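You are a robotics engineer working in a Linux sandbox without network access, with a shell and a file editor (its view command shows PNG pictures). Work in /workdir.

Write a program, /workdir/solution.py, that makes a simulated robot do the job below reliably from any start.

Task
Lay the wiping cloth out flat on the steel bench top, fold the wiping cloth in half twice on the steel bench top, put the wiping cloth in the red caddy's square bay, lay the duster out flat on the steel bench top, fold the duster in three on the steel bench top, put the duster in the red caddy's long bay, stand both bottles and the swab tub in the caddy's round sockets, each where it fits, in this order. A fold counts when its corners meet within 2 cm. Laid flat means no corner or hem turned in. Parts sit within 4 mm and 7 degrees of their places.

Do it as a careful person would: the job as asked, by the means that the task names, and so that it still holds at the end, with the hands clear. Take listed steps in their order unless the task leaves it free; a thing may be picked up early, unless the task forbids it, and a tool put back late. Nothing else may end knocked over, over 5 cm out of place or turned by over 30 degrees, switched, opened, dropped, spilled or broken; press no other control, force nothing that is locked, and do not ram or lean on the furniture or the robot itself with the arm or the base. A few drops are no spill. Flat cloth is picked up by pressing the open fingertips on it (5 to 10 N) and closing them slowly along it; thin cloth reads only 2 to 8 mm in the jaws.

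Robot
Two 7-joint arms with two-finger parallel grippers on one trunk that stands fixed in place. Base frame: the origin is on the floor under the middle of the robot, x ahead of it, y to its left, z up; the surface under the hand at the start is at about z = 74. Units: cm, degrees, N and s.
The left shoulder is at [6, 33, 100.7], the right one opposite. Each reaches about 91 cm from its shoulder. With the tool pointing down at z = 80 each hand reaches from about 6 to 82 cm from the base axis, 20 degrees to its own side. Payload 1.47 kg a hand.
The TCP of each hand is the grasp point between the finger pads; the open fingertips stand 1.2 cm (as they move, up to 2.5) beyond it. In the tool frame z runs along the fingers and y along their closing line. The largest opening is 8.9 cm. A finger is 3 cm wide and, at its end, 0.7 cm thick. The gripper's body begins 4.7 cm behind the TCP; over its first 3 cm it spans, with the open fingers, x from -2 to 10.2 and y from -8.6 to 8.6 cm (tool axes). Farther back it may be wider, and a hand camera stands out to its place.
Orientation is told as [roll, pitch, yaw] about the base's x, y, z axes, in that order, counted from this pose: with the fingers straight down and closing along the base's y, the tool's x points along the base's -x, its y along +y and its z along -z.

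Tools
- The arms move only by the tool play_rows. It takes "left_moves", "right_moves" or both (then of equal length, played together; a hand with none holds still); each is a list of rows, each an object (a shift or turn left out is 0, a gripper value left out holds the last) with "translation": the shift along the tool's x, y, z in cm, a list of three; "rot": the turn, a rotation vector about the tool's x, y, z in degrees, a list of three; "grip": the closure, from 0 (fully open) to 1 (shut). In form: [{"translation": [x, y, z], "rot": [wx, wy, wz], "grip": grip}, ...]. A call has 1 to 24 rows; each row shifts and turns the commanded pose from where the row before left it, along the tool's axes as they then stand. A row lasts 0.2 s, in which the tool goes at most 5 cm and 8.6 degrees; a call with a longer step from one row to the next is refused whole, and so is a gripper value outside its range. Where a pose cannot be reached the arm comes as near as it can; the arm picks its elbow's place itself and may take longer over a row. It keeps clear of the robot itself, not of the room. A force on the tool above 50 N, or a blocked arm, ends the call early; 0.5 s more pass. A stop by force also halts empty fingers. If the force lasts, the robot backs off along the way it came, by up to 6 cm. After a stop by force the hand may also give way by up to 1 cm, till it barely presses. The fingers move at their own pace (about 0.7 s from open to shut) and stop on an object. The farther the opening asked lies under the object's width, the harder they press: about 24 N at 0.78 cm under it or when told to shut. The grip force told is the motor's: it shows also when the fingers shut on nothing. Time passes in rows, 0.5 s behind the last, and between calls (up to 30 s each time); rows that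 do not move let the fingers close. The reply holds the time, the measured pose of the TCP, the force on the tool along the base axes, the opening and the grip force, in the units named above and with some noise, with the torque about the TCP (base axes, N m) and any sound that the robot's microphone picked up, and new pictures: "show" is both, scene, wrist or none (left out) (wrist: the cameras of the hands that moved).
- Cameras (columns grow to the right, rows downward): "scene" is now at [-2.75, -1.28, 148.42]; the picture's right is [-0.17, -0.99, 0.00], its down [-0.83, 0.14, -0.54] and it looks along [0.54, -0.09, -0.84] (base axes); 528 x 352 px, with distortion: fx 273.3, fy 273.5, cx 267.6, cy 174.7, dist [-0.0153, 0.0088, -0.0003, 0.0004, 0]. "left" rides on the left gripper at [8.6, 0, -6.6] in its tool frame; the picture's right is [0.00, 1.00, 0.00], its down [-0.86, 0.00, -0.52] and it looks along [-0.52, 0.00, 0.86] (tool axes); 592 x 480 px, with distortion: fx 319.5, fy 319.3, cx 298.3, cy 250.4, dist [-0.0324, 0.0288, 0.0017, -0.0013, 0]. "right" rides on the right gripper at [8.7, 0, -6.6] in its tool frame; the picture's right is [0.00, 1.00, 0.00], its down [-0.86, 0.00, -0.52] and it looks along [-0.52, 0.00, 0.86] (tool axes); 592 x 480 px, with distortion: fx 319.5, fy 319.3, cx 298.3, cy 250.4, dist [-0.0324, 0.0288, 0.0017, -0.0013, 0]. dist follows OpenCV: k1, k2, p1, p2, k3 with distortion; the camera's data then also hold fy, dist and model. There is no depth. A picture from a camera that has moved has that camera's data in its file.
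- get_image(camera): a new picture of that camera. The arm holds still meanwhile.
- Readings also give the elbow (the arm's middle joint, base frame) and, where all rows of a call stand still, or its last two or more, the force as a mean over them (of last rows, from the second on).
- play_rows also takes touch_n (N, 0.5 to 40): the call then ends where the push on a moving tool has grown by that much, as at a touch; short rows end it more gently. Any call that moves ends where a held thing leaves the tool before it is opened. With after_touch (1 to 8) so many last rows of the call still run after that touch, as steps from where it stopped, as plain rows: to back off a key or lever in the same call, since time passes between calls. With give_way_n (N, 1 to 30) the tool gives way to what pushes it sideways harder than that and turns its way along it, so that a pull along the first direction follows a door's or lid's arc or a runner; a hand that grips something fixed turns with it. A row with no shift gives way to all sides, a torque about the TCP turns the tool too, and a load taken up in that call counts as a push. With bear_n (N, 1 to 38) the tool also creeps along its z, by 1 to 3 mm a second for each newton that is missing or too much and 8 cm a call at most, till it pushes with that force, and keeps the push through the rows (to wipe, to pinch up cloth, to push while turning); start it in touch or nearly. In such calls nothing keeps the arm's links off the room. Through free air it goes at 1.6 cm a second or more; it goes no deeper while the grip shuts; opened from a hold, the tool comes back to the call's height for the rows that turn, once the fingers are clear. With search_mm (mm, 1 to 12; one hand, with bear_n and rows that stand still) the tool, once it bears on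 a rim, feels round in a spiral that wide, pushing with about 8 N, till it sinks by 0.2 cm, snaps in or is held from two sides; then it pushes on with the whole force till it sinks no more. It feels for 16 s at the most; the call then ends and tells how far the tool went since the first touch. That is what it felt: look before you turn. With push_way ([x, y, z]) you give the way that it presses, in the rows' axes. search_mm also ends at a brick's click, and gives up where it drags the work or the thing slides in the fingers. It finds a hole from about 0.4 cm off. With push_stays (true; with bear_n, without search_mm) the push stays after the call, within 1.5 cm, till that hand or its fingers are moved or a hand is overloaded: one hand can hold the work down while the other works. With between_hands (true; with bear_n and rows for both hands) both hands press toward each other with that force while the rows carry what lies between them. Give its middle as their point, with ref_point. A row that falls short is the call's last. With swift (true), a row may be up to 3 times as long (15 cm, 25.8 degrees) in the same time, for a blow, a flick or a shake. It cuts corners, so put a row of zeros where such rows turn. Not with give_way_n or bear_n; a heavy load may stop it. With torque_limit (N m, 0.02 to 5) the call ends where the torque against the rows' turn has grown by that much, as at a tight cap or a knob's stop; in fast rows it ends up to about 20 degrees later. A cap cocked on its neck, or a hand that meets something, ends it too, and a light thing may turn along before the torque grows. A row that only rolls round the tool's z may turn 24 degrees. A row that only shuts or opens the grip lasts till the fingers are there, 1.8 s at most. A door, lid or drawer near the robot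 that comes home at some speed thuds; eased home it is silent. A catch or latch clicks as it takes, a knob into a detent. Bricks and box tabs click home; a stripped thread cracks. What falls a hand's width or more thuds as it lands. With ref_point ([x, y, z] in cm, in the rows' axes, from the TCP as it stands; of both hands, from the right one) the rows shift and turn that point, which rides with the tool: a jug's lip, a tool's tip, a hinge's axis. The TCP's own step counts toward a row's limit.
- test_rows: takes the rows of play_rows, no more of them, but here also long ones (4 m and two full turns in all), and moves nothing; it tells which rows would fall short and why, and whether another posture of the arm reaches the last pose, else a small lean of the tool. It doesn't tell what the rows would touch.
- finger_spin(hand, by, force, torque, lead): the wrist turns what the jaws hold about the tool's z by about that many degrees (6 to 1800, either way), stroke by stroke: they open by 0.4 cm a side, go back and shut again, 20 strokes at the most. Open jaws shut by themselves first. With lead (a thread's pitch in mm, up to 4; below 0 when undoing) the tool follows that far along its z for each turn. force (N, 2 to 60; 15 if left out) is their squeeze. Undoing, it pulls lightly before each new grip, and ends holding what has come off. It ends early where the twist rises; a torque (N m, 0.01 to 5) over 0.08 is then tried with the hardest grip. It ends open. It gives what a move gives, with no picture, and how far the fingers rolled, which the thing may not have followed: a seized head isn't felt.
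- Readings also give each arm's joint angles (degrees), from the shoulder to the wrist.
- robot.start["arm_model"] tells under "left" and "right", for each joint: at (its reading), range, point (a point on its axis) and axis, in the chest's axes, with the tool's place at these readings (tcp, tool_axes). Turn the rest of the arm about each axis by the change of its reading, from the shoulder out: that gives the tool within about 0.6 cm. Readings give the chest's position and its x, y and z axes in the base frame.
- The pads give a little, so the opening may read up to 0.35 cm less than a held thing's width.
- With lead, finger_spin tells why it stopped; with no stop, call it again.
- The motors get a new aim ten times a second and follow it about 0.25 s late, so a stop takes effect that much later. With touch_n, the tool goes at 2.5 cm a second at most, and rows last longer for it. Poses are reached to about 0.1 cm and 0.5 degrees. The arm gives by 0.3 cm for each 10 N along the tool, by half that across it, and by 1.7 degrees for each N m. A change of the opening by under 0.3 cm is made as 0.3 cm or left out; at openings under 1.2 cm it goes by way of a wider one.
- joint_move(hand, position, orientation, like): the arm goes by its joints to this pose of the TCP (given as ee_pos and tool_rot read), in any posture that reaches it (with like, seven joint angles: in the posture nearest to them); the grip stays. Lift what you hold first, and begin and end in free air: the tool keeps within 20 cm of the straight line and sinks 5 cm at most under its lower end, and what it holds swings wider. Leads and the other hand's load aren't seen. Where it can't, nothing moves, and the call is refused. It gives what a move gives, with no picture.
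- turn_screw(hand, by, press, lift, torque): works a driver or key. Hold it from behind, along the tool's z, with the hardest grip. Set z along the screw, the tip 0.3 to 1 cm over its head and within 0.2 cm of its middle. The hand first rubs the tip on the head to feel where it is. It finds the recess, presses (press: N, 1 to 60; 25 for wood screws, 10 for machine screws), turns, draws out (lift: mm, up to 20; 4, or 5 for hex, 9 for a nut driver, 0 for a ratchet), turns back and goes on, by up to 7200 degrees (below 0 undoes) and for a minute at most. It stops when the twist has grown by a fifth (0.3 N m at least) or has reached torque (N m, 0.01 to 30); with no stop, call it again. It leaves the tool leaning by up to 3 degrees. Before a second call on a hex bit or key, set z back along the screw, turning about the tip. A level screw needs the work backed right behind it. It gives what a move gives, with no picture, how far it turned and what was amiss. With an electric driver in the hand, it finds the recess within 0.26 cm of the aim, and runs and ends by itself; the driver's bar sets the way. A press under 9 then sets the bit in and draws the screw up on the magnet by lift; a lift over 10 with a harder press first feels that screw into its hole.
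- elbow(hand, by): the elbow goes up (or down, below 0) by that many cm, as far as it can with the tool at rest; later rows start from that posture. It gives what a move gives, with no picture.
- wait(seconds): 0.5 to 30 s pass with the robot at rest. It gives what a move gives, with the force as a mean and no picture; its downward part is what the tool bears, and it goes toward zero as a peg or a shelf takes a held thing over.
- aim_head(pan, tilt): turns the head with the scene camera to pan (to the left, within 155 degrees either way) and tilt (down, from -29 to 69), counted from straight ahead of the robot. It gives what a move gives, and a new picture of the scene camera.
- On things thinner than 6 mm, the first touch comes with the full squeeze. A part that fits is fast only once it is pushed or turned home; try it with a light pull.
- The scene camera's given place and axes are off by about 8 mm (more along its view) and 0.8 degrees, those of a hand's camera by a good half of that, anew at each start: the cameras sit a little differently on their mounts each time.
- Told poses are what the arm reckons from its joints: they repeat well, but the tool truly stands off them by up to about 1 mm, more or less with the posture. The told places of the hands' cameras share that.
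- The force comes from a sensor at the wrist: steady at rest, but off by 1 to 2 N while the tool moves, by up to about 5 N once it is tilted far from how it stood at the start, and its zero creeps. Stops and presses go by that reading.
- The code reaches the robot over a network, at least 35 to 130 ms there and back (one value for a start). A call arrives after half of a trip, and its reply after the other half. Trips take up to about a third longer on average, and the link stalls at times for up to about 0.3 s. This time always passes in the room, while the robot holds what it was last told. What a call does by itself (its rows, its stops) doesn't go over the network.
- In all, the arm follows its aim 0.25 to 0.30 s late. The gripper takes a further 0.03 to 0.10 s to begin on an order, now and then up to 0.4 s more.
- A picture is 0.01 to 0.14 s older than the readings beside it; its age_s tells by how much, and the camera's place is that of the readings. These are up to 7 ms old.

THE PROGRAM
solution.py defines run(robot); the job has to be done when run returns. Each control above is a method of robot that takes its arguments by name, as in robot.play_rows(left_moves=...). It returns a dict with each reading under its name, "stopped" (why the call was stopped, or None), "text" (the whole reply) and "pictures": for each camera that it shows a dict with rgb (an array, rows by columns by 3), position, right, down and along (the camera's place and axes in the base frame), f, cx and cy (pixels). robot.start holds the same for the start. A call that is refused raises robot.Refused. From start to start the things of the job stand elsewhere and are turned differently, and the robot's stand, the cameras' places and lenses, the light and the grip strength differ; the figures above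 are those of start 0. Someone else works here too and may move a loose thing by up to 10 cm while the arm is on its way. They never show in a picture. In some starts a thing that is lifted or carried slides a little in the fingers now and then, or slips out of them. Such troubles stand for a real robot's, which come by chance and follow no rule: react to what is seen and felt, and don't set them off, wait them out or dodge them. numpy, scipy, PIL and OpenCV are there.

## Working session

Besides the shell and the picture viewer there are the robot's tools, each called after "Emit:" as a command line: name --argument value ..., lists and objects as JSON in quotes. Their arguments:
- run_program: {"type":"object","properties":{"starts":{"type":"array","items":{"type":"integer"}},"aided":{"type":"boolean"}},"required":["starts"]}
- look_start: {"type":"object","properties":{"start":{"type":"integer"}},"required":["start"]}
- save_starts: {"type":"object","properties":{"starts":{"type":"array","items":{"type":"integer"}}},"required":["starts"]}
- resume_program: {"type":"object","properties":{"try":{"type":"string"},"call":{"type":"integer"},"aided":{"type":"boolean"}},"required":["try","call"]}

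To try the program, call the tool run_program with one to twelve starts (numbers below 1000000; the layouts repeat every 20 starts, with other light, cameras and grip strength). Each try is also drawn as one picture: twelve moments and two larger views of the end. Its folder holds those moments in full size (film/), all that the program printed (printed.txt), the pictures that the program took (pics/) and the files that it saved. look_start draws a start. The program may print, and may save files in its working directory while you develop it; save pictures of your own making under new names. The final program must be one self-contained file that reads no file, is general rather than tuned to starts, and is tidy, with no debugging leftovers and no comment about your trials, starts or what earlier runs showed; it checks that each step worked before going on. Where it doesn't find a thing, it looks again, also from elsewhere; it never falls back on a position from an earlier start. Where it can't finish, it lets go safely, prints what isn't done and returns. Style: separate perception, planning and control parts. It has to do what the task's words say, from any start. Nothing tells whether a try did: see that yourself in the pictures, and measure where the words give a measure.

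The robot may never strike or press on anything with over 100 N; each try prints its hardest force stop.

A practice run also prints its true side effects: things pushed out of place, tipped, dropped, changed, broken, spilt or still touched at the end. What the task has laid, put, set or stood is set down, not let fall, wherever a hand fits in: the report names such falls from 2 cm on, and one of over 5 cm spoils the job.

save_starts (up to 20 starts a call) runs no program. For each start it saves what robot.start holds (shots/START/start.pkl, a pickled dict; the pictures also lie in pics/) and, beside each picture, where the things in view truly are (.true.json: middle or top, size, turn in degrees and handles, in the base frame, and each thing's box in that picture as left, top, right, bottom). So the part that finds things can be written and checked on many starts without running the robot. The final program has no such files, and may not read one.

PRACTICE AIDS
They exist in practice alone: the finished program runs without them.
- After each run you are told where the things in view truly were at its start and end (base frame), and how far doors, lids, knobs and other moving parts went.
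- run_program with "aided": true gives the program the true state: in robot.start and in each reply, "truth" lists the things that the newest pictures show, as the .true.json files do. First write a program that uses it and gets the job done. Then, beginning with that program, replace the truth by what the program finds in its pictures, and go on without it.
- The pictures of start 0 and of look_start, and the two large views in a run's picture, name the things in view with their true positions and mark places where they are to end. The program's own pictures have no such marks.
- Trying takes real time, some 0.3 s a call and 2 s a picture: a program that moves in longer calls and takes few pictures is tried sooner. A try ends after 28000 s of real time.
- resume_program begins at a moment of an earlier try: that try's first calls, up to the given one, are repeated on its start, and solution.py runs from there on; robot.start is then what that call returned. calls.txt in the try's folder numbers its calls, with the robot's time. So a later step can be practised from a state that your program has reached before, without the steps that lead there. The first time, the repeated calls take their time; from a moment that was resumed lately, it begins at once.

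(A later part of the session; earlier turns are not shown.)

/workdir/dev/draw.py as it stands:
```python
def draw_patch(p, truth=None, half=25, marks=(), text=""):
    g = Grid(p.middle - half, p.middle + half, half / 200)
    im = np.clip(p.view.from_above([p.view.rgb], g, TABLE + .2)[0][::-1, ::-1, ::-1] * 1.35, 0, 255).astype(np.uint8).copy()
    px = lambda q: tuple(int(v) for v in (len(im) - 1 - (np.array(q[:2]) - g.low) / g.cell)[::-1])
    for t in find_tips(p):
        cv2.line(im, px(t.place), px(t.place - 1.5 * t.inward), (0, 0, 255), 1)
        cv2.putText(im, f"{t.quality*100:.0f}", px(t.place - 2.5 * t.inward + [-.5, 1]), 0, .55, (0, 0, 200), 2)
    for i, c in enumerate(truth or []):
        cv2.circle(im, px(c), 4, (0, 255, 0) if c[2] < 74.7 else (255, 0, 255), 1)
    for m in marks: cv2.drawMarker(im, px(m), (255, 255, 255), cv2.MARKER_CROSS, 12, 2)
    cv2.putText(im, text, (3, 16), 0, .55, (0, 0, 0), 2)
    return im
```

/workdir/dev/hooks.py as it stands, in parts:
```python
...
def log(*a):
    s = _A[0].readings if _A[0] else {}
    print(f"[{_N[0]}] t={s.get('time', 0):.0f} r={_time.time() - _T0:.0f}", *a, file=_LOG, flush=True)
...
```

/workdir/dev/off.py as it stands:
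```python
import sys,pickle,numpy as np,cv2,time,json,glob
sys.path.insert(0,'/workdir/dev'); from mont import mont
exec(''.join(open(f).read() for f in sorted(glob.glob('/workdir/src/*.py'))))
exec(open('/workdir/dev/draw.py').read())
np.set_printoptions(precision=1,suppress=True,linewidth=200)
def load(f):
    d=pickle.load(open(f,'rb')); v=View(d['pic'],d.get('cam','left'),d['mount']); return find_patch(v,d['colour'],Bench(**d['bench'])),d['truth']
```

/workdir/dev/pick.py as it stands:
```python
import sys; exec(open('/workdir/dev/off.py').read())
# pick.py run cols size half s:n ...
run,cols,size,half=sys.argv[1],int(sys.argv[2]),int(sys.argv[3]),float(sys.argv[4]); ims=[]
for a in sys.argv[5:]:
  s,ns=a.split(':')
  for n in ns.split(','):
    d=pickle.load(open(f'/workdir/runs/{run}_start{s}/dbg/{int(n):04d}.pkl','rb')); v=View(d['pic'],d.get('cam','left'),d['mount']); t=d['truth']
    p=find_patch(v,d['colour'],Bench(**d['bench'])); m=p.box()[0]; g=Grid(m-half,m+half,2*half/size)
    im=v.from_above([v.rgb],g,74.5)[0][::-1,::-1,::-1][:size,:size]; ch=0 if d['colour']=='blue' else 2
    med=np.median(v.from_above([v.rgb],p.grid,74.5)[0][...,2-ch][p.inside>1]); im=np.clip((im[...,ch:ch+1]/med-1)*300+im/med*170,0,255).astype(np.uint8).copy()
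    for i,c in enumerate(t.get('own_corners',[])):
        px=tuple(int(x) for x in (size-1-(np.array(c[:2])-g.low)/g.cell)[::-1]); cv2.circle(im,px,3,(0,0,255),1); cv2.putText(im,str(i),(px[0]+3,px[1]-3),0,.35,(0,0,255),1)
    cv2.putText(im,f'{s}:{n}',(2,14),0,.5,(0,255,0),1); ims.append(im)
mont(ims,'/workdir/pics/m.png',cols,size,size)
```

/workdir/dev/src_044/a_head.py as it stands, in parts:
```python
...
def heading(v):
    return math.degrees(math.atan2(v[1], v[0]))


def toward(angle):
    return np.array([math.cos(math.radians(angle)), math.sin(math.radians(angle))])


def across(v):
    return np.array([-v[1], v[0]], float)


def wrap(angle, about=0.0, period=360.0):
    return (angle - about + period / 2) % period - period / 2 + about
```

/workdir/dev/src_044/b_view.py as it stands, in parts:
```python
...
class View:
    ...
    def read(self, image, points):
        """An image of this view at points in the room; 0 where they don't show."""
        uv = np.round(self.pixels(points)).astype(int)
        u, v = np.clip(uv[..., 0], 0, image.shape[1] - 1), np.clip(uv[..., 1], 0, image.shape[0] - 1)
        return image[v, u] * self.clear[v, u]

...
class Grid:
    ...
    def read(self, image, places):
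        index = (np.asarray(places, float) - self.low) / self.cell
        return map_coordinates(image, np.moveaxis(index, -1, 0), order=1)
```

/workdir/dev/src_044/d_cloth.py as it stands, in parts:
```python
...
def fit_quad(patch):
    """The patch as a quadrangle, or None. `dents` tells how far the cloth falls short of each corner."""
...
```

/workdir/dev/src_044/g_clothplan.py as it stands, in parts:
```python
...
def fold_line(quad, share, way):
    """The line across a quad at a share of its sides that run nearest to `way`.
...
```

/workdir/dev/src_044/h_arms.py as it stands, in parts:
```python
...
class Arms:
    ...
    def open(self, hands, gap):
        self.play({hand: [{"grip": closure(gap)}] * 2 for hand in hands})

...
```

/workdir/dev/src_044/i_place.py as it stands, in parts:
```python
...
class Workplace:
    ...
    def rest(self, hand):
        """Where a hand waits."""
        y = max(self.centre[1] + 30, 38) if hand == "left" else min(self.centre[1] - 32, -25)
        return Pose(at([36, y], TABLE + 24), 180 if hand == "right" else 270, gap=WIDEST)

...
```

View /workdir/pics/m.png

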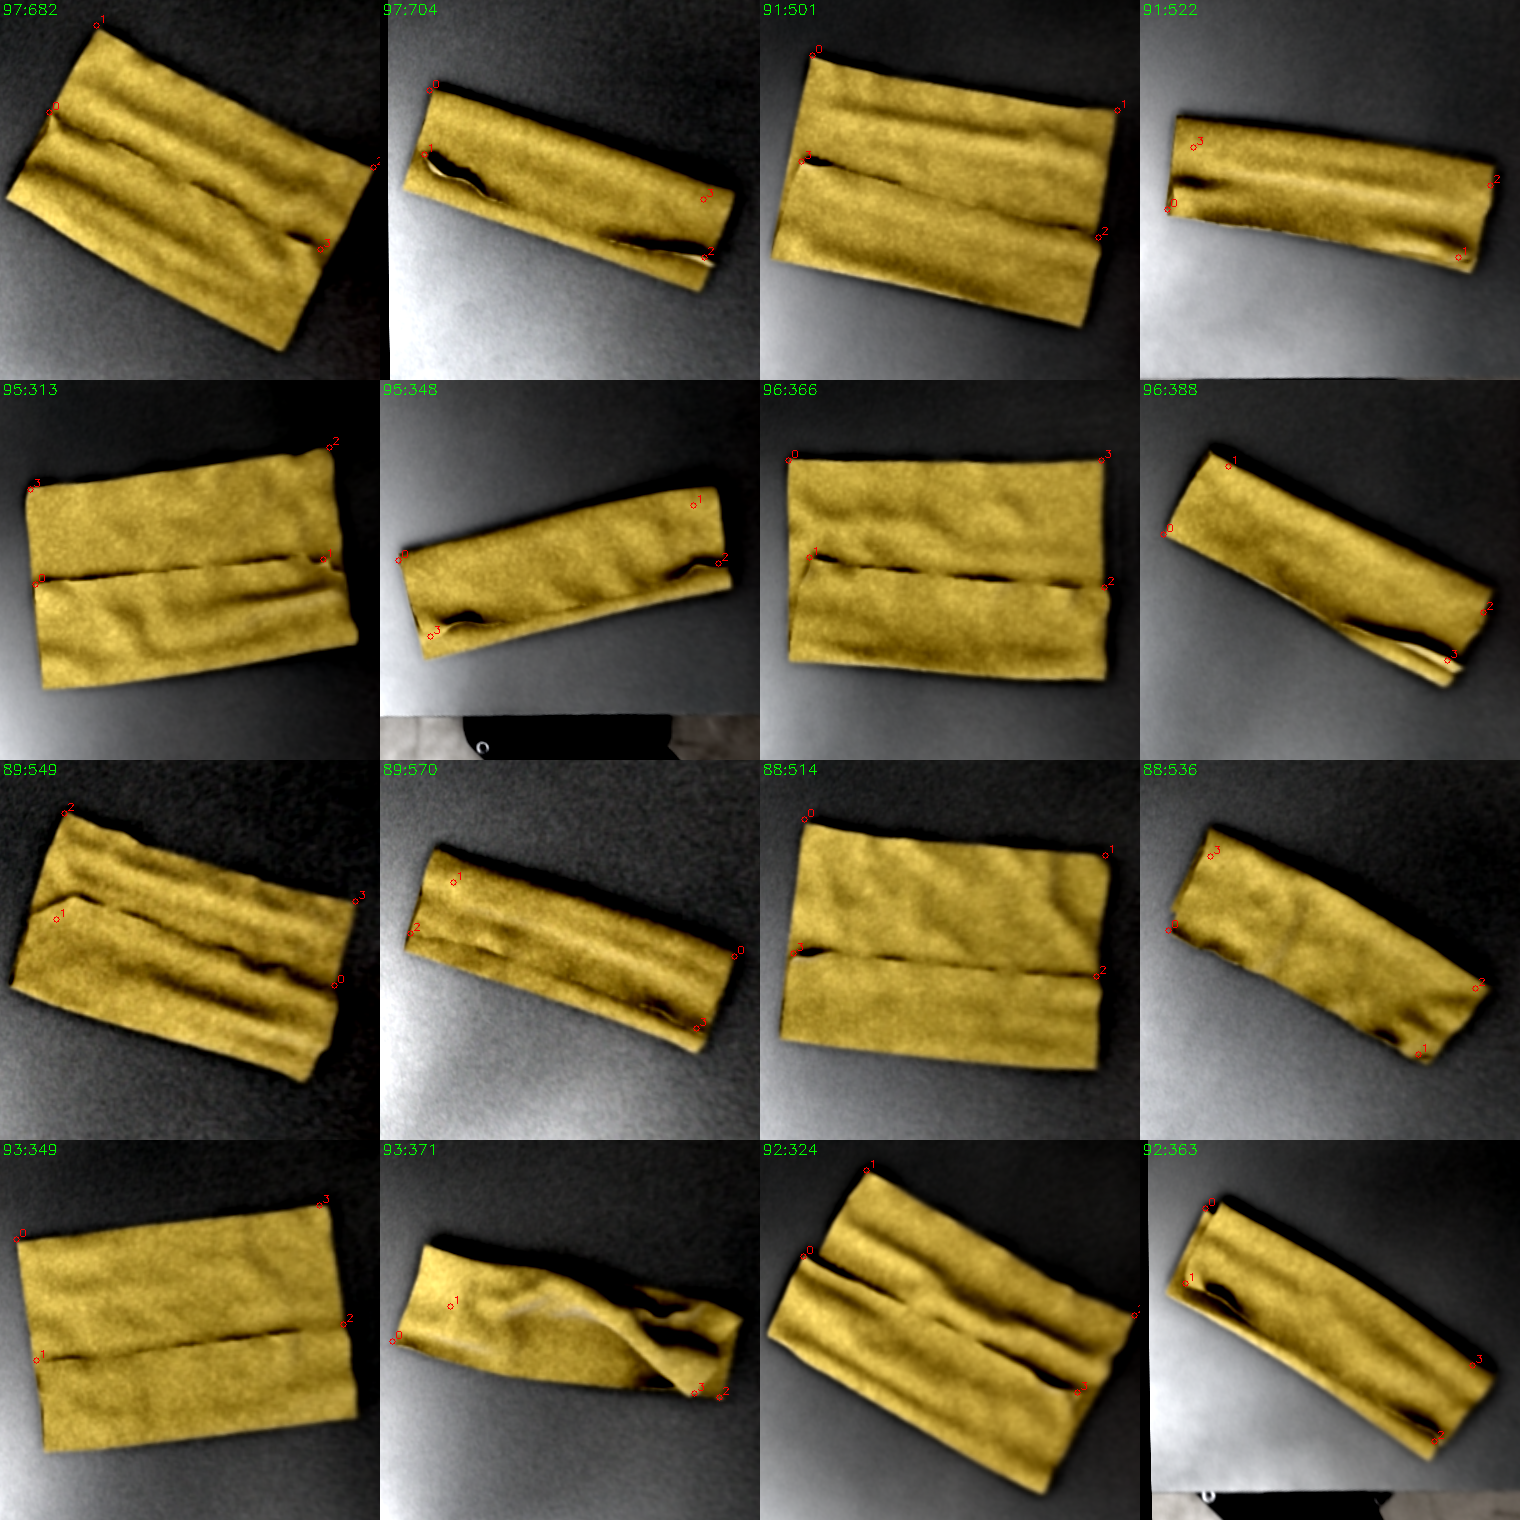

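```bash
cd /workdir && cat > dev/flapstat.py <<'E'
exec(open('/workdir/dev/off.py').read())
import re
for run in sys.argv[1:]:
 for d in sorted(glob.glob(f'/workdir/runs/{run}_start*')):
  L=open(d+'/log.txt').read().split('\n'); last=None; pin=None
  for l in L:
    m=re.match(r'\[(\d+)\].*?r=\d+ (.*)',l)
    if not m: continue
    n,t=int(m[1]),m[2]
    if t.startswith('pinched (0.') and t.count(',')==2: pin=t; before=last
    elif t.startswith('SEE yellow') and not t.endswith(' r'):
        if pin and before:
            p0,t0=load(f'{d}/dbg/{before:04d}.pkl'); p1,t1=load(f'{d}/dbg/{n:04d}.pkl'); q=fit_quad(p0)
            if q is not None and p1.area<0.85*p0.area:
                first=p0.area>0.8*26.9**2; out=toward(-12)*(-1 if first else 1)
                a,b,out,length=fold_line(q,1.0,out); way=-out; side=across(way)
                C0,C1=np.array(t0['own_corners']),np.array(t1['own_corners']); o=np.argsort(-(C0[:,:2]@out)); hem=sorted(o[:2],key=lambda k:-C0[k,1]); rest=sorted(o[2:],key=lambda k:-C0[k,1])
                plan=(2/3*length-0.7 if first else length-0.3)
                f=lambda k,extra:np.array([(C1[k,:2]-C0[k,:2])@way-extra,(C1[k,:2]-C0[k,:2])@side])
                print(d[-7:],n,'1st' if first else '2nd',pin[8:].ljust(22),f'hd {wrap(heading(way),0,180):4.0f} z0',C0[hem,2]-74,'flap L',f(hem[0],plan-0.9),'R',f(hem[1],plan-0.9),'| base L',f(rest[0],0),'R',f(rest[1],0),'z',C1[hem,2]-74)
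        pin=None; last=n
E
python3 dev/flapstat.py 044 043 042 2>&1 | cut -c1-200
```

```text
start88 514 1st (0.75,) [0.29, 0.2]    hd   -6 z0 [0.1 0.5] flap L [ 0.3 -0.7] R [1.7 0. ] | base L [0.8 0.2] R [1.5 0.6] z [1.7 0.6]
start88 536 2nd (0.75,) [0.84, 0.24]   hd   -5 z0 [0.1 0.1] flap L [ 0.8 -1.9] R [ 8.5 -5.7] | base L [0.1 1.1] R [ 9.5 -1.3] z [1.3 1.2]
start89 549 1st (0.75,) [0.17, 0.2]    hd  -25 z0 [1.6 1.6] flap L [ 3.2 -2.4] R [ 8.9 -0.1] | base L [1.8 0.8] R [5.6 1.5] z [0.2 0.3]
start89 570 2nd (0.75,) [0.2, 0.95]    hd  -12 z0 [0.4 0.1] flap L [10.2 -3. ] R [10.8 -3.2] | base L [10.5 -1.6] R [11.  -1.2] z [1.  1.5]
start90 358 1st (0.75,) [0.28, 0.28]   hd   -9 z0 [0.5 0.6] flap L [ 1.4 -0.1] R [3.2 0.3] | base L [-0.6  0.4] R [0.6 0.5] z [1.1 0.9]
start91 501 1st (0.75,) [0.21, 0.21]   hd  -11 z0 [0.1 0.9] flap L [ 0.8 -1.2] R [-0.3 -0.6] | base L [-0.9  0.2] R [-0.3  0.4] z [1.3 0.2]
start91 522 2nd (0.75,) [0.8, 0.17]    hd   -9 z0 [0.3 0.1] flap L [ 9.9 -1.1] R [ 9.6 -2.3] | base L [11.8 -0.2] R [ 8.6 -0.7] z [2.1 1.5]
start92 324 1st (0.75,) [0.23, 0.23]   hd  -15 z0 [0.3 0.4] flap L [ 8.3 -0.2] R [3.1 1. ] | base L [ 6.3 -2.9] R [ 0.1 -1.6] z [1.2 0.8]
start92 363 2nd (0.9,) [0.27, 0.87]    hd  -33 z0 [1.6 0.7] flap L [8.8 0.7] R [10.5  1.4] | base L [9.6 0.7] R [11.4  1.1] z [0.9 1. ]
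start92 628 1st (0.75,) [0.27, 0.19]   hd  -11 z0 [0.2 1.8] flap L [ 4.9 -0.1] R [10.7  1.1] | base L [1.9 1.5] R [8.1 3. ] z [0.8 0.6]
start92 652 2nd (0.75,) [0.27, 0.19]   hd    2 z0 [1.  0.6] flap L [-0.7 -0. ] R [-1.5  0.7] | base L [ 0.8 -0.5] R [0.3 0.2] z [0.7 0.9]
start93 349 1st (0.75,) [0.21, 0.21]   hd   11 z0 [0.7 0.1] flap L [ 1.1 -0.6] R [ 0.4 -0.3] | base L [ 1.7 -0.9] R [ 0.4 -0.7] z [0.3 0.4]
start93 371 2nd (0.75,) [0.24, 0.24]   hd    9 z0 [0.5 1.2] flap L [-2.9 -2. ] R [ 4.2 -3.2] | base L [1.6 3.2] R [11.7 -1.6] z [0.8 0.5]
start93 586 1st (0.75,) [0.24, 0.21]   hd   -2 z0 [0.7 0.8] flap L [ 1.4 -0.5] R [2.3 0.5] | base L [1.9 0.1] R [2.1 0.2] z [0.4 0.5]
start93 607 2nd (0.75,) [0.24, 0.27]   hd   -1 z0 [0.2 1.2] flap L [ 0.8 -1.3] R [ 7.  -2.7] | base L [-1.   1.1] R [7.5 0.3] z [0.8 1. ]
start93 808 1st (0.75,) [0.27, 0.21]   hd   -9 z0 [0.1 0.8] flap L [-0.1 -0.4] R [0.2 0.6] | base L [-0.9  1.1] R [0.5 1.1] z [1.  0.3]
start94 393 1st (0.75,) [0.2, 0.2]     hd  -14 z0 [0.3 2. ] flap L [ 0.8 -0.8] R [ 1.1 -0.1] | base L [1.  0.4] R [1.6 0.2] z [1.1 0.3]
start94 415 2nd (0.75,) [0.28, 0.28]   hd  -12 z0 [0.1 0.8] flap L [10.6  2.1] R [9.1 0.8] | base L [9.  2.1] R [9.5 1.7] z [1.1 1.4]
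start95 313 1st (0.75,) [0.21, 0.24]   hd   -6 z0 [0.1 0.3] flap L [ 1.9 -0.7] R [8.1 1.4] | base L [-0.1  3.1] R [7.6 4.3] z [1.5 1.3]
start95 348 2nd (0.9,) [0.28, 0.24]    hd    7 z0 [1.3 0.2] flap L [ 9.6 -1.7] R [ 6.9 -1.9] | base L [11.1 -3.2] R [ 8.5 -2.1] z [0.9 2. ]
start96 366 1st (0.75,) [0.87, 0.19]   hd   -8 z0 [0.1 0.5] flap L [ 1.1 -1. ] R [2.5 0.2] | base L [-1.3  1.6] R [2.4 1.9] z [1.2 0.4]
start96 388 2nd (0.75,) [0.19, 0.25]   hd    1 z0 [0.6 0.2] flap L [-1.7  1.7] R [ 8.8 -1. ] | base L [1.  5.6] R [10.7  2.1] z [0.3 2.2]
start97 682 1st (0.9,) [0.22, 0.25]    hd   -9 z0 [0.1 2. ] flap L [10.2 -2.4] R [ 1.2 -2.2] | base L [ 7.3 -4.9] R [-0.7 -3.4] z [0.7 0.3]
start97 704 2nd (0.75,) [0.25, 0.25]   hd  -27 z0 [0.1 0.4] flap L [ 8.3 -0.5] R [ 5.4 -1.7] | base L [10.8 -2.3] R [ 8.6 -3.1] z [2.3 1.8]
```

```bash
cd /workdir && for s in 88 89 90 91 92 93 94 95 96 97 98 102; do echo == $s; awk '/FLAT blue/{f=1} /> spread|shake_loose|SEE yellow/{f=0} f' runs/044_start$s/log.txt | grep -E "pinched|JUDGE|lay_in|nudge|BAY|!" | sed -E 's/r=[0-9]+ //; s/t=[0-9]+ //; s/array//g' | cut -c1-90 | grep -v "27\.[0-9] 2[0-9]\.[0-9] 2\|2[89]\.[0-9] 2[89]\.[0-9]"; done | head -130
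```

```text
== 88
[94] pinched (8.0,) [0.24, 0.24]
[112] pinched (12.0,) [0.4]
[116]    ! stopped in row 1 (right hand): the force on the tool passed its limit at 50 N (
[118]    ! stopped in row 2 (right hand): the force on the tool passed its limit at 50 N (
[273] pinched (8.0,) [0.24, 0.24]
[291]    ! stopped in row 2 (right hand): the held thing left the tool; the commanded pose
[291] pinched (12.0,) [0.0]
[294]    ! stopped in row 4 (right hand): the held thing left the tool; the commanded pose
[307] pinched (16.0,) [0.36]
[323] JUDGE 0.60 pairs [1.6 0.4 1.8 0.9 2.1 0.9] z [0.1 1.1 0.6 0.4]
[324] > lay_in_bay
[331] pinched (8.0,) [0.36, 0.48]
[344] JUDGE 0.83 pairs [1.2 0.5 1.3 1.2 1.2 1.4] z [0.5 1.6 0.9 0.9]
[344] IN BAY [-0.9 -1.1]
== 89
[108] pinched (8.0,) [0.25, 0.25]
[127] pinched (12.0,) [0.39]
[143] JUDGE 1.33 pairs [1.  1.7 1.2 1.3 1.5 2.1] z [0.1 0.1 0.4 0.3]
[144] > lay_in_bay
[151] pinched (8.0,) [1.09, 0.45]
[164] JUDGE 4.43 pairs [4.9 5.8 1.8 2.2 4.2 6.7] z [0.5 0.8 2.3 0.5]
[173] pinched (9.0,) [0.2]
[229] pinched (8.0,) [0.25, 0.25]
[247] pinched (12.0,) [0.45]
[263] JUDGE 0.83 pairs [0.3 2.  1.9 0.3 0.5 2.1] z [0.8 0.7 0.4 0.1]
[264] > lay_in_bay
[272] pinched (8.0,) [0.45, 0.81]
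[285] JUDGE 1.03 pairs [1.6 1.7 2.2 0.6 1.5 1.7] z [1.3 1.5 1.  0.5]
[285] IN BAY [-1.1 -0.5]
== 90
[140] pinched (8.0,) [0.24, 0.24]
[158] pinched (12.0,) [0.36]
[174] JUDGE 0.79 pairs [0.6 3.2 3.  0.3 0.6 3.2] z [0.5 0.4 0.2 0.1]
[175] > lay_in_bay
[182] pinched (8.0,) [0.4, 0.52]
[195] JUDGE 1.34 pairs [1.8 3.  3.  0.5 2.  2.7] z [1.1 0.8 0.5 0.5]
[195] IN BAY [-1.2 -0.3]
== 91
[200] pinched (8.0,) [0.23, 0.23]
[219] pinched (12.0,) [0.36]
[235] JUDGE 1.16 pairs [1.2 0.4 1.1 1.  1.1 1.4] z [0.1 0.4 0.8 0.8]
[236] > lay_in_bay
[243] pinched (8.0,) [0.53, 0.48]
[256] JUDGE 0.56 pairs [1.9 0.8 1.1 0.8 1.6 1.6] z [0.5 1.  1.2 1.2]
[256] IN BAY [-1.4 -0.9]
== 92
[95] pinched (8.0,) [0.23, 0.23]
[114] pinched (12.0,) [0.34]
[130] JUDGE 0.72 pairs [1.5 1.  0.8 1.3 1.3 1.7] z [0.1 0.3 0.9 0.9]
[131] > lay_in_bay
[139] pinched (8.0,) [0.53, 0.42]
[151] JUDGE 1.28 pairs [0.8 1.8 1.5 1.1 1.1 2.2] z [0.5 0.6 1.4 1.2]
[151] IN BAY [-1.  -0.4]
== 93
[127] pinched (8.0,) [0.24, 0.24]
[145] pinched (12.0,) [0.36]
[161] JUDGE 0.69 pairs [0.5 3.  3.5 0.4 0.9 3.2] z [0.7 0.4 0.1 0.1]
[162] > lay_in_bay
[170] pinched (8.0,) [0.24, 0.45]
[183] JUDGE 0.84 pairs [6.7 7.4 4.6 0.3 7.  7.3] z [0.5 0.5 0.5 0.5]
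[183] IN BAY [-0.4 -1.4]
== 94
[142] pinched (8.0,) [0.24, 0.24]
[160] pinched (12.0,) [0.32]
[176] JUDGE 0.58 pairs [0.4 1.8 1.5 1.2 1.4 1.5] z [1.1 0.8 0.1 0.1]
[177] > lay_in_bay
[186] pinched (8.0,) [0.28, 0.44]
[199] JUDGE 2.01 pairs [1.8 1.8 1.2 0.6 2.  1.9] z [1.6 1.3 0.7 0.5]
[199] IN BAY [-0.4 -0.8]
== 95
[92] pinched (8.0,) [0.91, 0.24]
[108] pinched (10.0,) [1.01, 0.24]
[127] pinched (12.0,) [0.38]
[143] JUDGE 0.90 pairs [1.2 1.1 1.8 0.8 1.2 0.8] z [0.1 0.1 0.6 0.6]
[144] > lay_in_bay
[151] pinched (8.0,) [0.63, 0.59]
[163] JUDGE 0.59 pairs [4.3 0.9 4.2 0.7 4.8 1.1] z [0.5 0.5 1.  1.5]
[163] IN BAY [-0.9 -1.4]
== 96
[121] pinched (8.0,) [0.25, 0.25]
[140] pinched (12.0,) [0.4]
[156] JUDGE 0.71 pairs [1.6 0.2 1.7 1.8 1.5 2.1] z [0.1 0.1 1.5 1.7]
[157] > lay_in_bay
[165] pinched (8.0,) [0.43, 0.4]
[177] JUDGE 0.68 pairs [0.9 0.4 1.6 1.4 1.5 1.7] z [0.5 0.5 1.9 2.1]
[177] IN BAY [-0.7 -0.6]
== 97
[97] pinched (8.0,) [0.25, 0.25]
[116] pinched (12.0,) [0.47]
[132] JUDGE 1.32 pairs [1.5 1.1 0.6 0.9 1.4 1.5] z [0.1 0.1 0.6 0.7]
[133] > lay_in_bay
[140] pinched (8.0,) [0.4, 0.4]
[152] JUDGE 0.85 pairs [0.8 2.  1.4 0.8 1.1 2.1] z [0.5 0.6 1.3 1.1]
[152] IN BAY [-1.2 -0.1]
== 98
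[167] pinched (8.0,) [0.23, 0.23]
[185] pinched (12.0,) [0.21]
[199] pinched (16.0,) [0.32]
[217] JUDGE 2.59 pairs [7.9 6.7 2.8 1.9 9.4 5.2] z [0.1 1.  0.2 0.1]
[326] pinched (8.0,) [0.23, 0.23]
[344] pinched (12.0,) [0.36]
[360] JUDGE 1.63 pairs [1.8 4.6 1.3 3.1 4.8 2.2] z [0.4 0.2 0.1 0.1]
[361] > lay_in_bay
[369] pinched (8.0,) [0.27, 0.4]
[382] JUDGE 2.21 pairs [3.  3.7 1.5 2.3 4.2 3.4] z [1.  0.5 0.5 0.5]
[390] pinched (9.0,) [0.21]
[582] pinched (8.0,) [0.23, 0.27]
[601] pinched (12.0,) [0.48]
== 102
[116] pinched (8.0,) [0.25, 0.25]
[135] pinched (12.0,) [0.36]
[151] JUDGE 5.39 pairs [8.8 6.1 2.7 3.  8.6 6.2] z [0.1 0.1 2.1 0.1]
[476] pinched (8.0,) [0.25, 0.25]
[494] pinched (12.0,) [0.32]
[510] JUDGE 1.21 pairs [2.1 0.7 0.7 2.  1.2 1.8] z [0.1 0.1 1.2 0.7]
[511] > lay_in_bay
[518] pinched (8.0,) [0.25, 0.43]
[530] JUDGE 1.87 pairs [1.8 2.1 1.1 1.2 2.3 2. ] z [0.5 0.5 1.5 1.5]
[530] IN BAY [-0.3 -1.1]
```

```bash
cd /workdir && python3 dev/pick.py 044 6 255 11 90:174,195 93:161,183 95:143,163 89:143,164 98:217,360 102:151,510 91:235,256 92:130,151 96:156,177 97:132,152 94:176,199 88:323,344
```

```text
(no output)
```

View /workdir/pics/m.png

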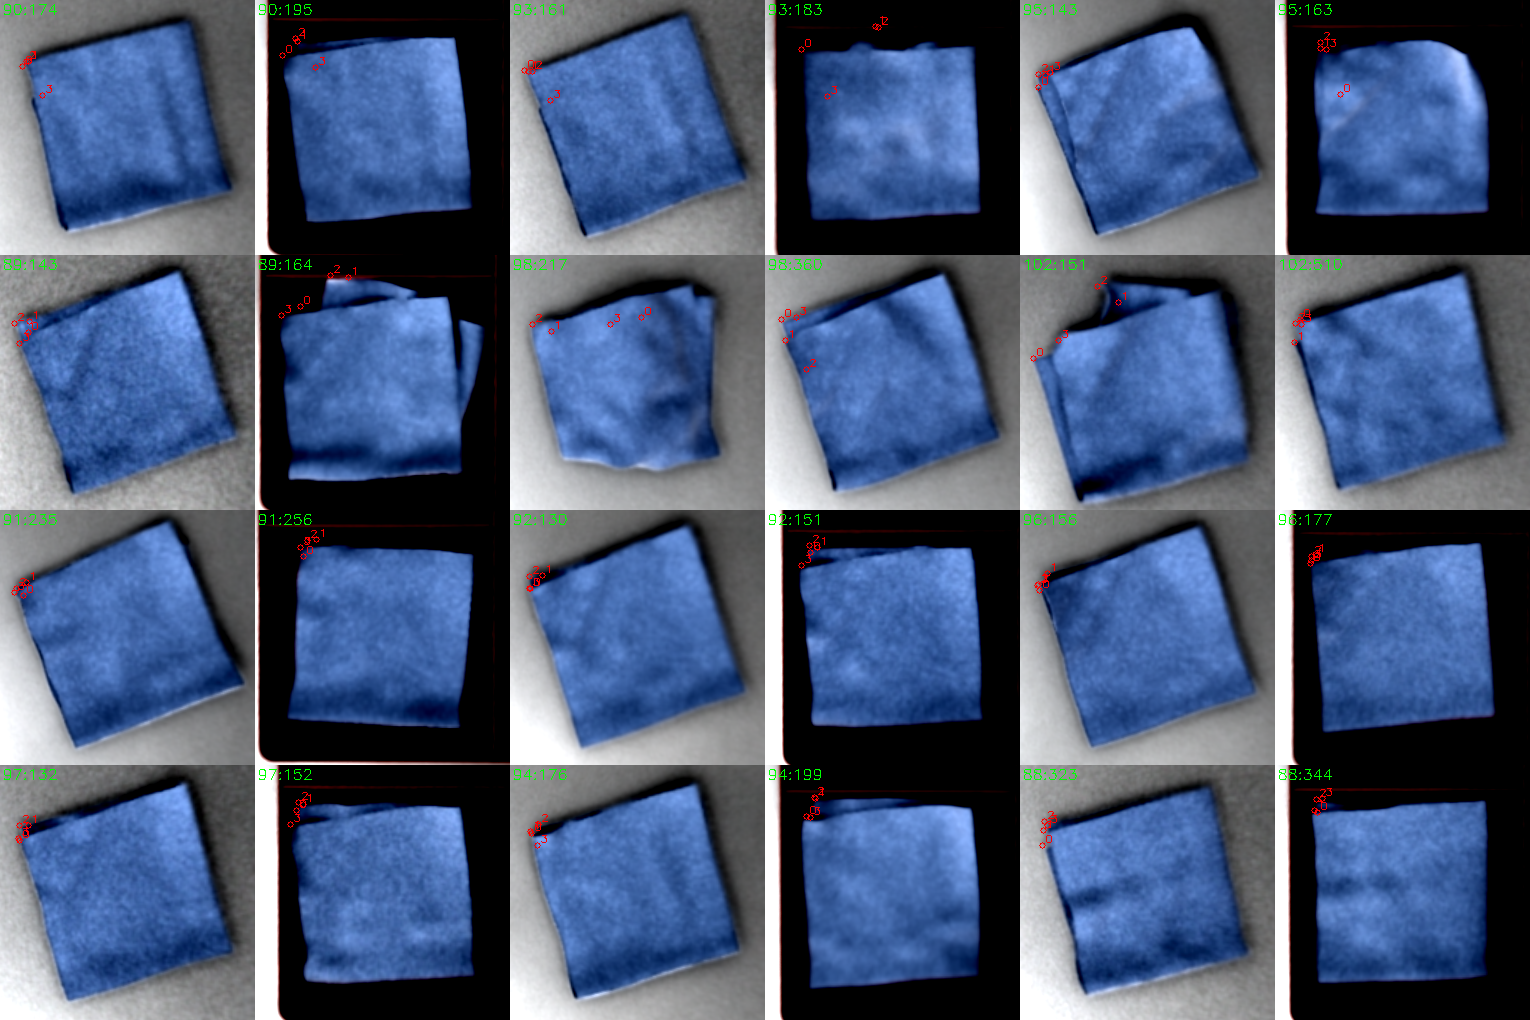

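```bash
cd /workdir && cat > dev/bluestat.py <<'E'
exec(open('/workdir/dev/off.py').read())
import re
R={'half':[], 'quarter':[], 'bay':[]}
for run in sys.argv[1:]:
 for d in sorted(glob.glob(f'/workdir/runs/{run}_start*')):
  L=open(d+'/log.txt').read().split('\n'); stage=None; seq=[]
  for l in L:
    m=re.match(r'\[(\d+)\].*?r=\d+ (.*)',l)
    if not m: continue
    n,t=int(m[1]),m[2]
    if t.startswith('FLAT blue'):
        p,tr=load(f'{d}/dbg/{n:04d}.pkl'); C=np.array(tr['own_corners'])[:,:2]; q=C-C.mean(0)
        u,v=q@toward(20),q@toward(110)
        ids=[int(np.argmax(a*u+b*v)) for a,b in((1,1),(1,-1),(-1,-1),(-1,1))]  # far-left(top) far-right near-right near-left
        k=0; seq=1
    elif t.startswith('JUDGE') and 'pairs' in t and seq:
        p,tr=load(f'{d}/dbg/{n:04d}.pkl'); C=np.array(tr['own_corners'])[ids]; q=fit_quad(p)
        if q is None: continue
        a,b,w,_=fold_line(q,1,toward(10)); s=across(w)
        if k==0: print(d[-7:],n,'half  top-bottom (left+): far %.1f near %.1f   along far %.1f near %.1f'%((C[0]-C[1])[:2]@s,(C[3]-C[2])[:2]@s,(C[0]-C[1])[:2]@w,(C[3]-C[2])[:2]@w))
        else:
            M=C[:,:2]-np.median(C[:,:2],0); D=np.linalg.norm(C[:,None,:2]-C[None,:,:2],axis=2).max()
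            print(d[-7:],n,'      quart' if k==1 else '      bay  ','ahead',M@w,'left',M@s,'z',C[:,2]-74,'max %.1f'%D)
        k+=1
    elif t.startswith('> spread'): seq=0
E
python3 dev/bluestat.py 044 2>&1 | cut -c1-150
```

```text
tart102 127 half  top-bottom (left+): far -2.4 near 0.4   along far 1.4 near 1.3
tart102 151       quart ahead [-1.4  2.7  1.1 -2.5] left [ 1.9 -2.2 -3.7  4.4] z [0.1 2.1 0.1 0.1] max 8.8
tart102 487 half  top-bottom (left+): far 0.7 near 0.5   along far 0.3 near 0.7
tart102 510       quart ahead [ 0.1 -0.1  0.3 -1.5] left [ 0.2 -0.3 -0.3  0.7] z [1.2 0.7 0.1 0.1] max 2.1
tart102 530       bay   ahead [-0.5  0.5  0.9 -0.6] left [ 1.1 -0.8 -0.5  0.5] z [1.5 1.5 0.5 0.5] max 2.1
start88 105 half  top-bottom (left+): far 0.2 near 1.0   along far -0.6 near -0.6
start88 284 half  top-bottom (left+): far 0.7 near 0.3   along far -0.4 near -0.3
start88 323       quart ahead [-0.2  0.5  0.1 -1.4] left [ 0.1 -0.2 -0.3  0.5] z [1.1 0.6 0.4 0.1] max 2.0
start88 344       bay   ahead [-0.4  0.5  0.5 -0.7] left [ 0.3  0.  -0.5 -0. ] z [1.6 0.9 0.9 0.5] max 1.3
start89 119 half  top-bottom (left+): far 0.4 near 0.4   along far -1.2 near -1.0
start89 143       quart ahead [-1.1  0.6  0.4 -0.5] left [ 0.8  0.6 -0.7 -0.3] z [0.3 0.4 0.1 0.1] max 2.1
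start89 164       bay   ahead [-2.2  1.5  1.4 -1.3] left [ 2.8 -1.2 -2.8  1.2] z [0.5 2.3 0.8 0.5] max 6.7
start89 240 half  top-bottom (left+): far 0.5 near -1.3   along far -0.2 near 0.6
start89 263       quart ahead [-0.1  0.2  0.1 -1.7] left [ 0.1  0.  -0.1 -0.7] z [0.8 0.7 0.4 0.1] max 2.0
start89 285       bay   ahead [-1.   0.3  0.3 -0.4] left [ 0.7 -0.2  0.1 -1.3] z [1.3 1.5 1.  0.5] max 2.1
start90 151 half  top-bottom (left+): far 1.0 near 0.3   along far 0.1 near 0.5
start90 174       quart ahead [-0.1  0.2  0.2 -2.9] left [ 0.4 -0.1  0.1 -0.7] z [0.5 0.4 0.2 0.1] max 3.2
start90 195       bay   ahead [-0.5  0.6  0.9 -1.7] left [ 1.2 -0.2  0.  -1.4] z [1.1 0.8 0.5 0.5] max 3.0
start91 211 half  top-bottom (left+): far 0.6 near 0.9   along far -0.4 near -0.2
start91 235       quart ahead [-0.   0.3  0.5 -0.5] left [ 0.5  0.2 -0.7 -0.1] z [0.8 0.8 0.4 0.1] max 1.3
start91 256       bay   ahead [-0.3  0.3  0.5 -1.1] left [ 0.4 -0.1 -0.9  0.1] z [1.2 1.2 1.  0.5] max 1.9
start92 106 half  top-bottom (left+): far 0.5 near 0.7   along far -0.8 near -0.9
start92 130       quart ahead [-0.5  0.5  0.3 -0.5] left [ 0.2 -0.1 -1.2  0.1] z [0.9 0.9 0.3 0.1] max 1.6
start92 151       bay   ahead [-1.3  0.4  0.2 -0.3] left [ 0.8  0.  -0.7 -0. ] z [1.2 1.4 0.6 0.5] max 2.1
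start93 138 half  top-bottom (left+): far 0.6 near 0.3   along far 0.3 near 0.6
start93 161       quart ahead [ 0.3  0.  -0.  -2.9] left [ 0.5  0.1 -0.1 -0.8] z [0.7 0.4 0.1 0.1] max 3.5
start93 183       bay   ahead [-0.8  1.   0.9 -4.9] left [ 4.4 -2.1 -2.4  2.3] z [0.5 0.5 0.5 0.5] max 7.4
start94 153 half  top-bottom (left+): far 0.2 near 0.6   along far 0.3 near 0.8
start94 176       quart ahead [-0.   0.2  0.6 -1.1] left [ 0.3  0.3 -0.5  0.1] z [1.1 0.8 0.1 0.1] max 1.8
start94 199       bay   ahead [-0.8  0.8  0.9 -0.9] left [ 0.6 -0.3 -0.2  0.2] z [1.6 1.3 0.7 0.5] max 1.8
start95 119 half  top-bottom (left+): far -0.8 near 0.5   along far 0.2 near -0.4
start95 143       quart ahead [-0.1  0.2 -0.2 -0.9] left [-0.8  0.3 -0.3  0.7] z [0.6 0.6 0.1 0.1] max 1.7
start95 163       bay   ahead [-0.1  0.6  0.1 -4. ] left [-0.2  0.2  0.2 -1.2] z [1.5 1.  0.5 0.5] max 4.8
start96 132 half  top-bottom (left+): far 1.1 near 0.7   along far -0.4 near -0.6
start96 156       quart ahead [-0.   0.1  0.7 -0.4] left [ 0.2  0.  -1.   0.1] z [1.7 1.5 0.1 0.1] max 1.6
start96 177       bay   ahead [-0.1  0.1  0.3 -0.4] left [ 0.  -0.  -0.3  0.1] z [2.1 1.9 0.5 0.5] max 0.9
start97 108 half  top-bottom (left+): far 0.4 near 0.7   along far -0.9 near -0.7
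start97 132       quart ahead [-0.5  0.5  0.3 -0.7] left [ 0.2 -0.1 -0.9  0.2] z [0.7 0.6 0.1 0.1] max 1.5
start97 152       bay   ahead [-1.4  0.4  0.2 -0.2] left [ 0.7 -0.1 -0.5  0.1] z [1.1 1.3 0.6 0.5] max 2.0
start98 178 half  top-bottom (left+): far 1.3 near 0.4   along far 1.1 near 0.8
start98 217       quart ahead [ 0.3 -0.4  0.2 -0.2] left [ 4.1  2.6 -5.3 -2.5] z [0.2 1.  0.1 0.1] max 9.4
start98 337 half  top-bottom (left+): far 0.5 near 0.2   along far -1.1 near -0.2
start98 360       quart ahead [-0.7  1.1  0.9 -3.6] left [ 0.7  0.5 -0.8 -0.2] z [0.2 0.4 0.1 0.1] max 4.8
start98 382       bay   ahead [-1.3  1.5  1.4 -2.3] left [ 1.3  0.6 -0.8 -0.8] z [0.5 1.  0.5 0.5] max 4.1
start98 593 half  top-bottom (left+): far 0.2 near 0.4   along far -0.7 near -0.3
```

```bash
cd /workdir; grep -n -B5 -A7 "blocked" runs/044_start102/log.txt | cut -c1-330; grep -B4 -A4 "blocked" runs/033_start42/log.txt | cut -c1-330 | head -30; cat dev/n12.py dev/n11.py; ls runs/044_start102/film
```

```text
104-[558] t=1196 r=2107 > push
105-[568] t=1214 r=2127 SEE yellow area 0.33 open 0.34 top 77.7  
106-[572] t=1222 r=2134 > spread 1.8 
107-[576] t=1229 r=2154 pinched (10.0,) [0.25, 0.36]
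108-[578] t=1234 r=2171 taut 22.8 0.25 0.36
109:[588] t=1262 r=2234    ! the right forearm leant on something, up to 34 N | stopped in row 12 (right hand): the arm was blocked; the commanded pose is now the measured one
110:[588] t=1262 r=2234    follow: stopped in row 12 (right hand): the arm was blocked; the com goal {'left': (array([ 46.7,  34.7, 115. ]), 270), 'right': (array([ 36., -25.,  98.]), 180)} | l tip [ 46.   35.2 113.7] yaw 270 F [-0.4 -0.4 -0.5] w 8.89 | r tip [ 35.9 -22.2  97.3] yaw 180 F [ 0.6 -0.5  0.3] w 8.89
111:[588] t=1262 r=2234 RAISE Trouble stopped in row 12 (right hand): the arm was blocked; the commanded pose is now the measured one
112-[588] t=1262 r=2234 > empty_hands
113-[591] t=1263 r=2236 SEE yellow area 0.58 open 0.59 top 77.2  
114-[593] t=1267 r=2239 > spread 1.4 
115-[597] t=1274 r=2255 pinched (8.0,) [0.25, 0.29]
116-[600] t=1281 r=2282 taut 18.6 0.25 0.29
117-[612] t=1308 r=2346 SEE yellow area 0.93 open 0.94 top 75.8 sides [25.8 27.2 26.9 25.1] dents [0.  0.2 1.3 3. ] wav 1.3 skew 2.0 short [0.2 6.5 1.4 0.5] z [0.1 0.3 0.3 0.1] unev 3.79 l
118-[616] t=1315 r=2350 > smooth 1h 2p
[74] t=138 r=205 SEE blue area 0.95 open 0.96 top 75.5 sides [29.4 28.5 29.2 29.5] dents [0.1 0.6 1.7 0.5] wav 0.7 skew 0.5 short [0.4 0.5 3.6 0.3]
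[74] t=138 r=205 > smooth 3.2 0.7
[82] t=152 r=229 SEE blue area 0.96 open 0.97 top 75.5 sides [29.6 29.  29.7 28.3] dents [0.4 0.1 0.4 0.7] wav 0.6 skew 0.0 short [0.4 0.4 1.8 0.2]
[82] t=152 r=229 > smooth 0.6 0.1
[94] t=179 r=259    ! the right forearm leant on something, up to 24 N | stopped in row 15 (right hand): the arm was blocked; the commanded pose is now the measured one
[94] t=179 r=259    follow: stopped in row 15 (right hand): the arm was blocked; the com goal {'left': (array([ 47.4,  31.6, 115. ]), 270), 'right': (array([ 36., -25.,  98.]), 180)} | l tip [ 47.4  32.  114.4] yaw 270 F [ 0.  -0.2  0.5] w 8.89 | r tip [ 35.8 -23.5  97.6] yaw 180 F [0.1 0.6 0.7] w 8.89
[94] t=179 r=259 RAISE Trouble stopped in row 15 (right hand): the arm was blocked; the commanded pose is now the measured one
[94] t=179 r=259 END
REAL_LIMIT[0] = 400
def snap(arms, cam, name):
    cv2.imwrite(f"dbg/{name}.png", arms.look(cam).rgb[..., ::-1].astype(np.uint8))
def _lifted(s, r, grips, *a, **k):
    log("pinched", "hem", [s.opening(h) for h in grips])
_after(Arms, "lift_hem", _lifted)
def _pre(s, strokes):
    snap(s.arms, "left", f"g{_N[0]}"); log(truth("duster")["own_corners"]); return ()
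_before(ClothWork, "iron", _pre)
_after(ClothWork, "see", lambda s, r, *a: log(truth("duster")["own_corners"]))
def main(robot):
    arms, place = resumed(robot, "038")
    w = DusterWork(arms, place, replace(DUSTER, heading=20)); w.whereabouts = place.centre
    patch = w.see()
    w.stow(w.fold(patch, fit_quad(patch)))
REAL_LIMIT[0] = 1560
def snap(arms, cam, name):
    cv2.imwrite(f"dbg/{name}.png", arms.look(cam).rgb[..., ::-1].astype(np.uint8))
def _lifted(s, r, grips, *a, **k):
    log("pinched", "hem", [s.opening(h) for h in grips]); snap(s, "right", f"g{_N[0]}")
_after(Arms, "lift_hem", _lifted)
def main(robot):
    global CRIMP_MARGIN
    n = start_number() % 12
    CRIMP_MARGIN = (0.55, 1.0)[n % 2]
    arms = Arms(robot); _A[0] = arms; place = Workplace(arms); place.survey()
    containers = ContainerWork(arms, place); containers.clear_the_way()
    blue, duster = WipingClothWork(arms, place, WIPING_CLOTH), DusterWork(arms, place, DUSTER)
    w, other = (blue, duster) if n in (0, 3, 6) else (duster, blue)
    other.move_aside()
    if w is blue:
        first = w.smooth_out; state = []
        def forced(patch, curled):
            patch, off = first(patch, curled); state.append(1)
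            return patch, off if len(state) > 1 else 2.0
        w.smooth_out = forced
    attempt(arms, w.put_away)
00_0s.png
01_44s.png
02_91s.png
03_134s.png
04_227s.png
05_350s.png
06_542s.png
07_693s.png
08_859s.png
09_1007s.png
10_1183s.png
11_1440s.png
```

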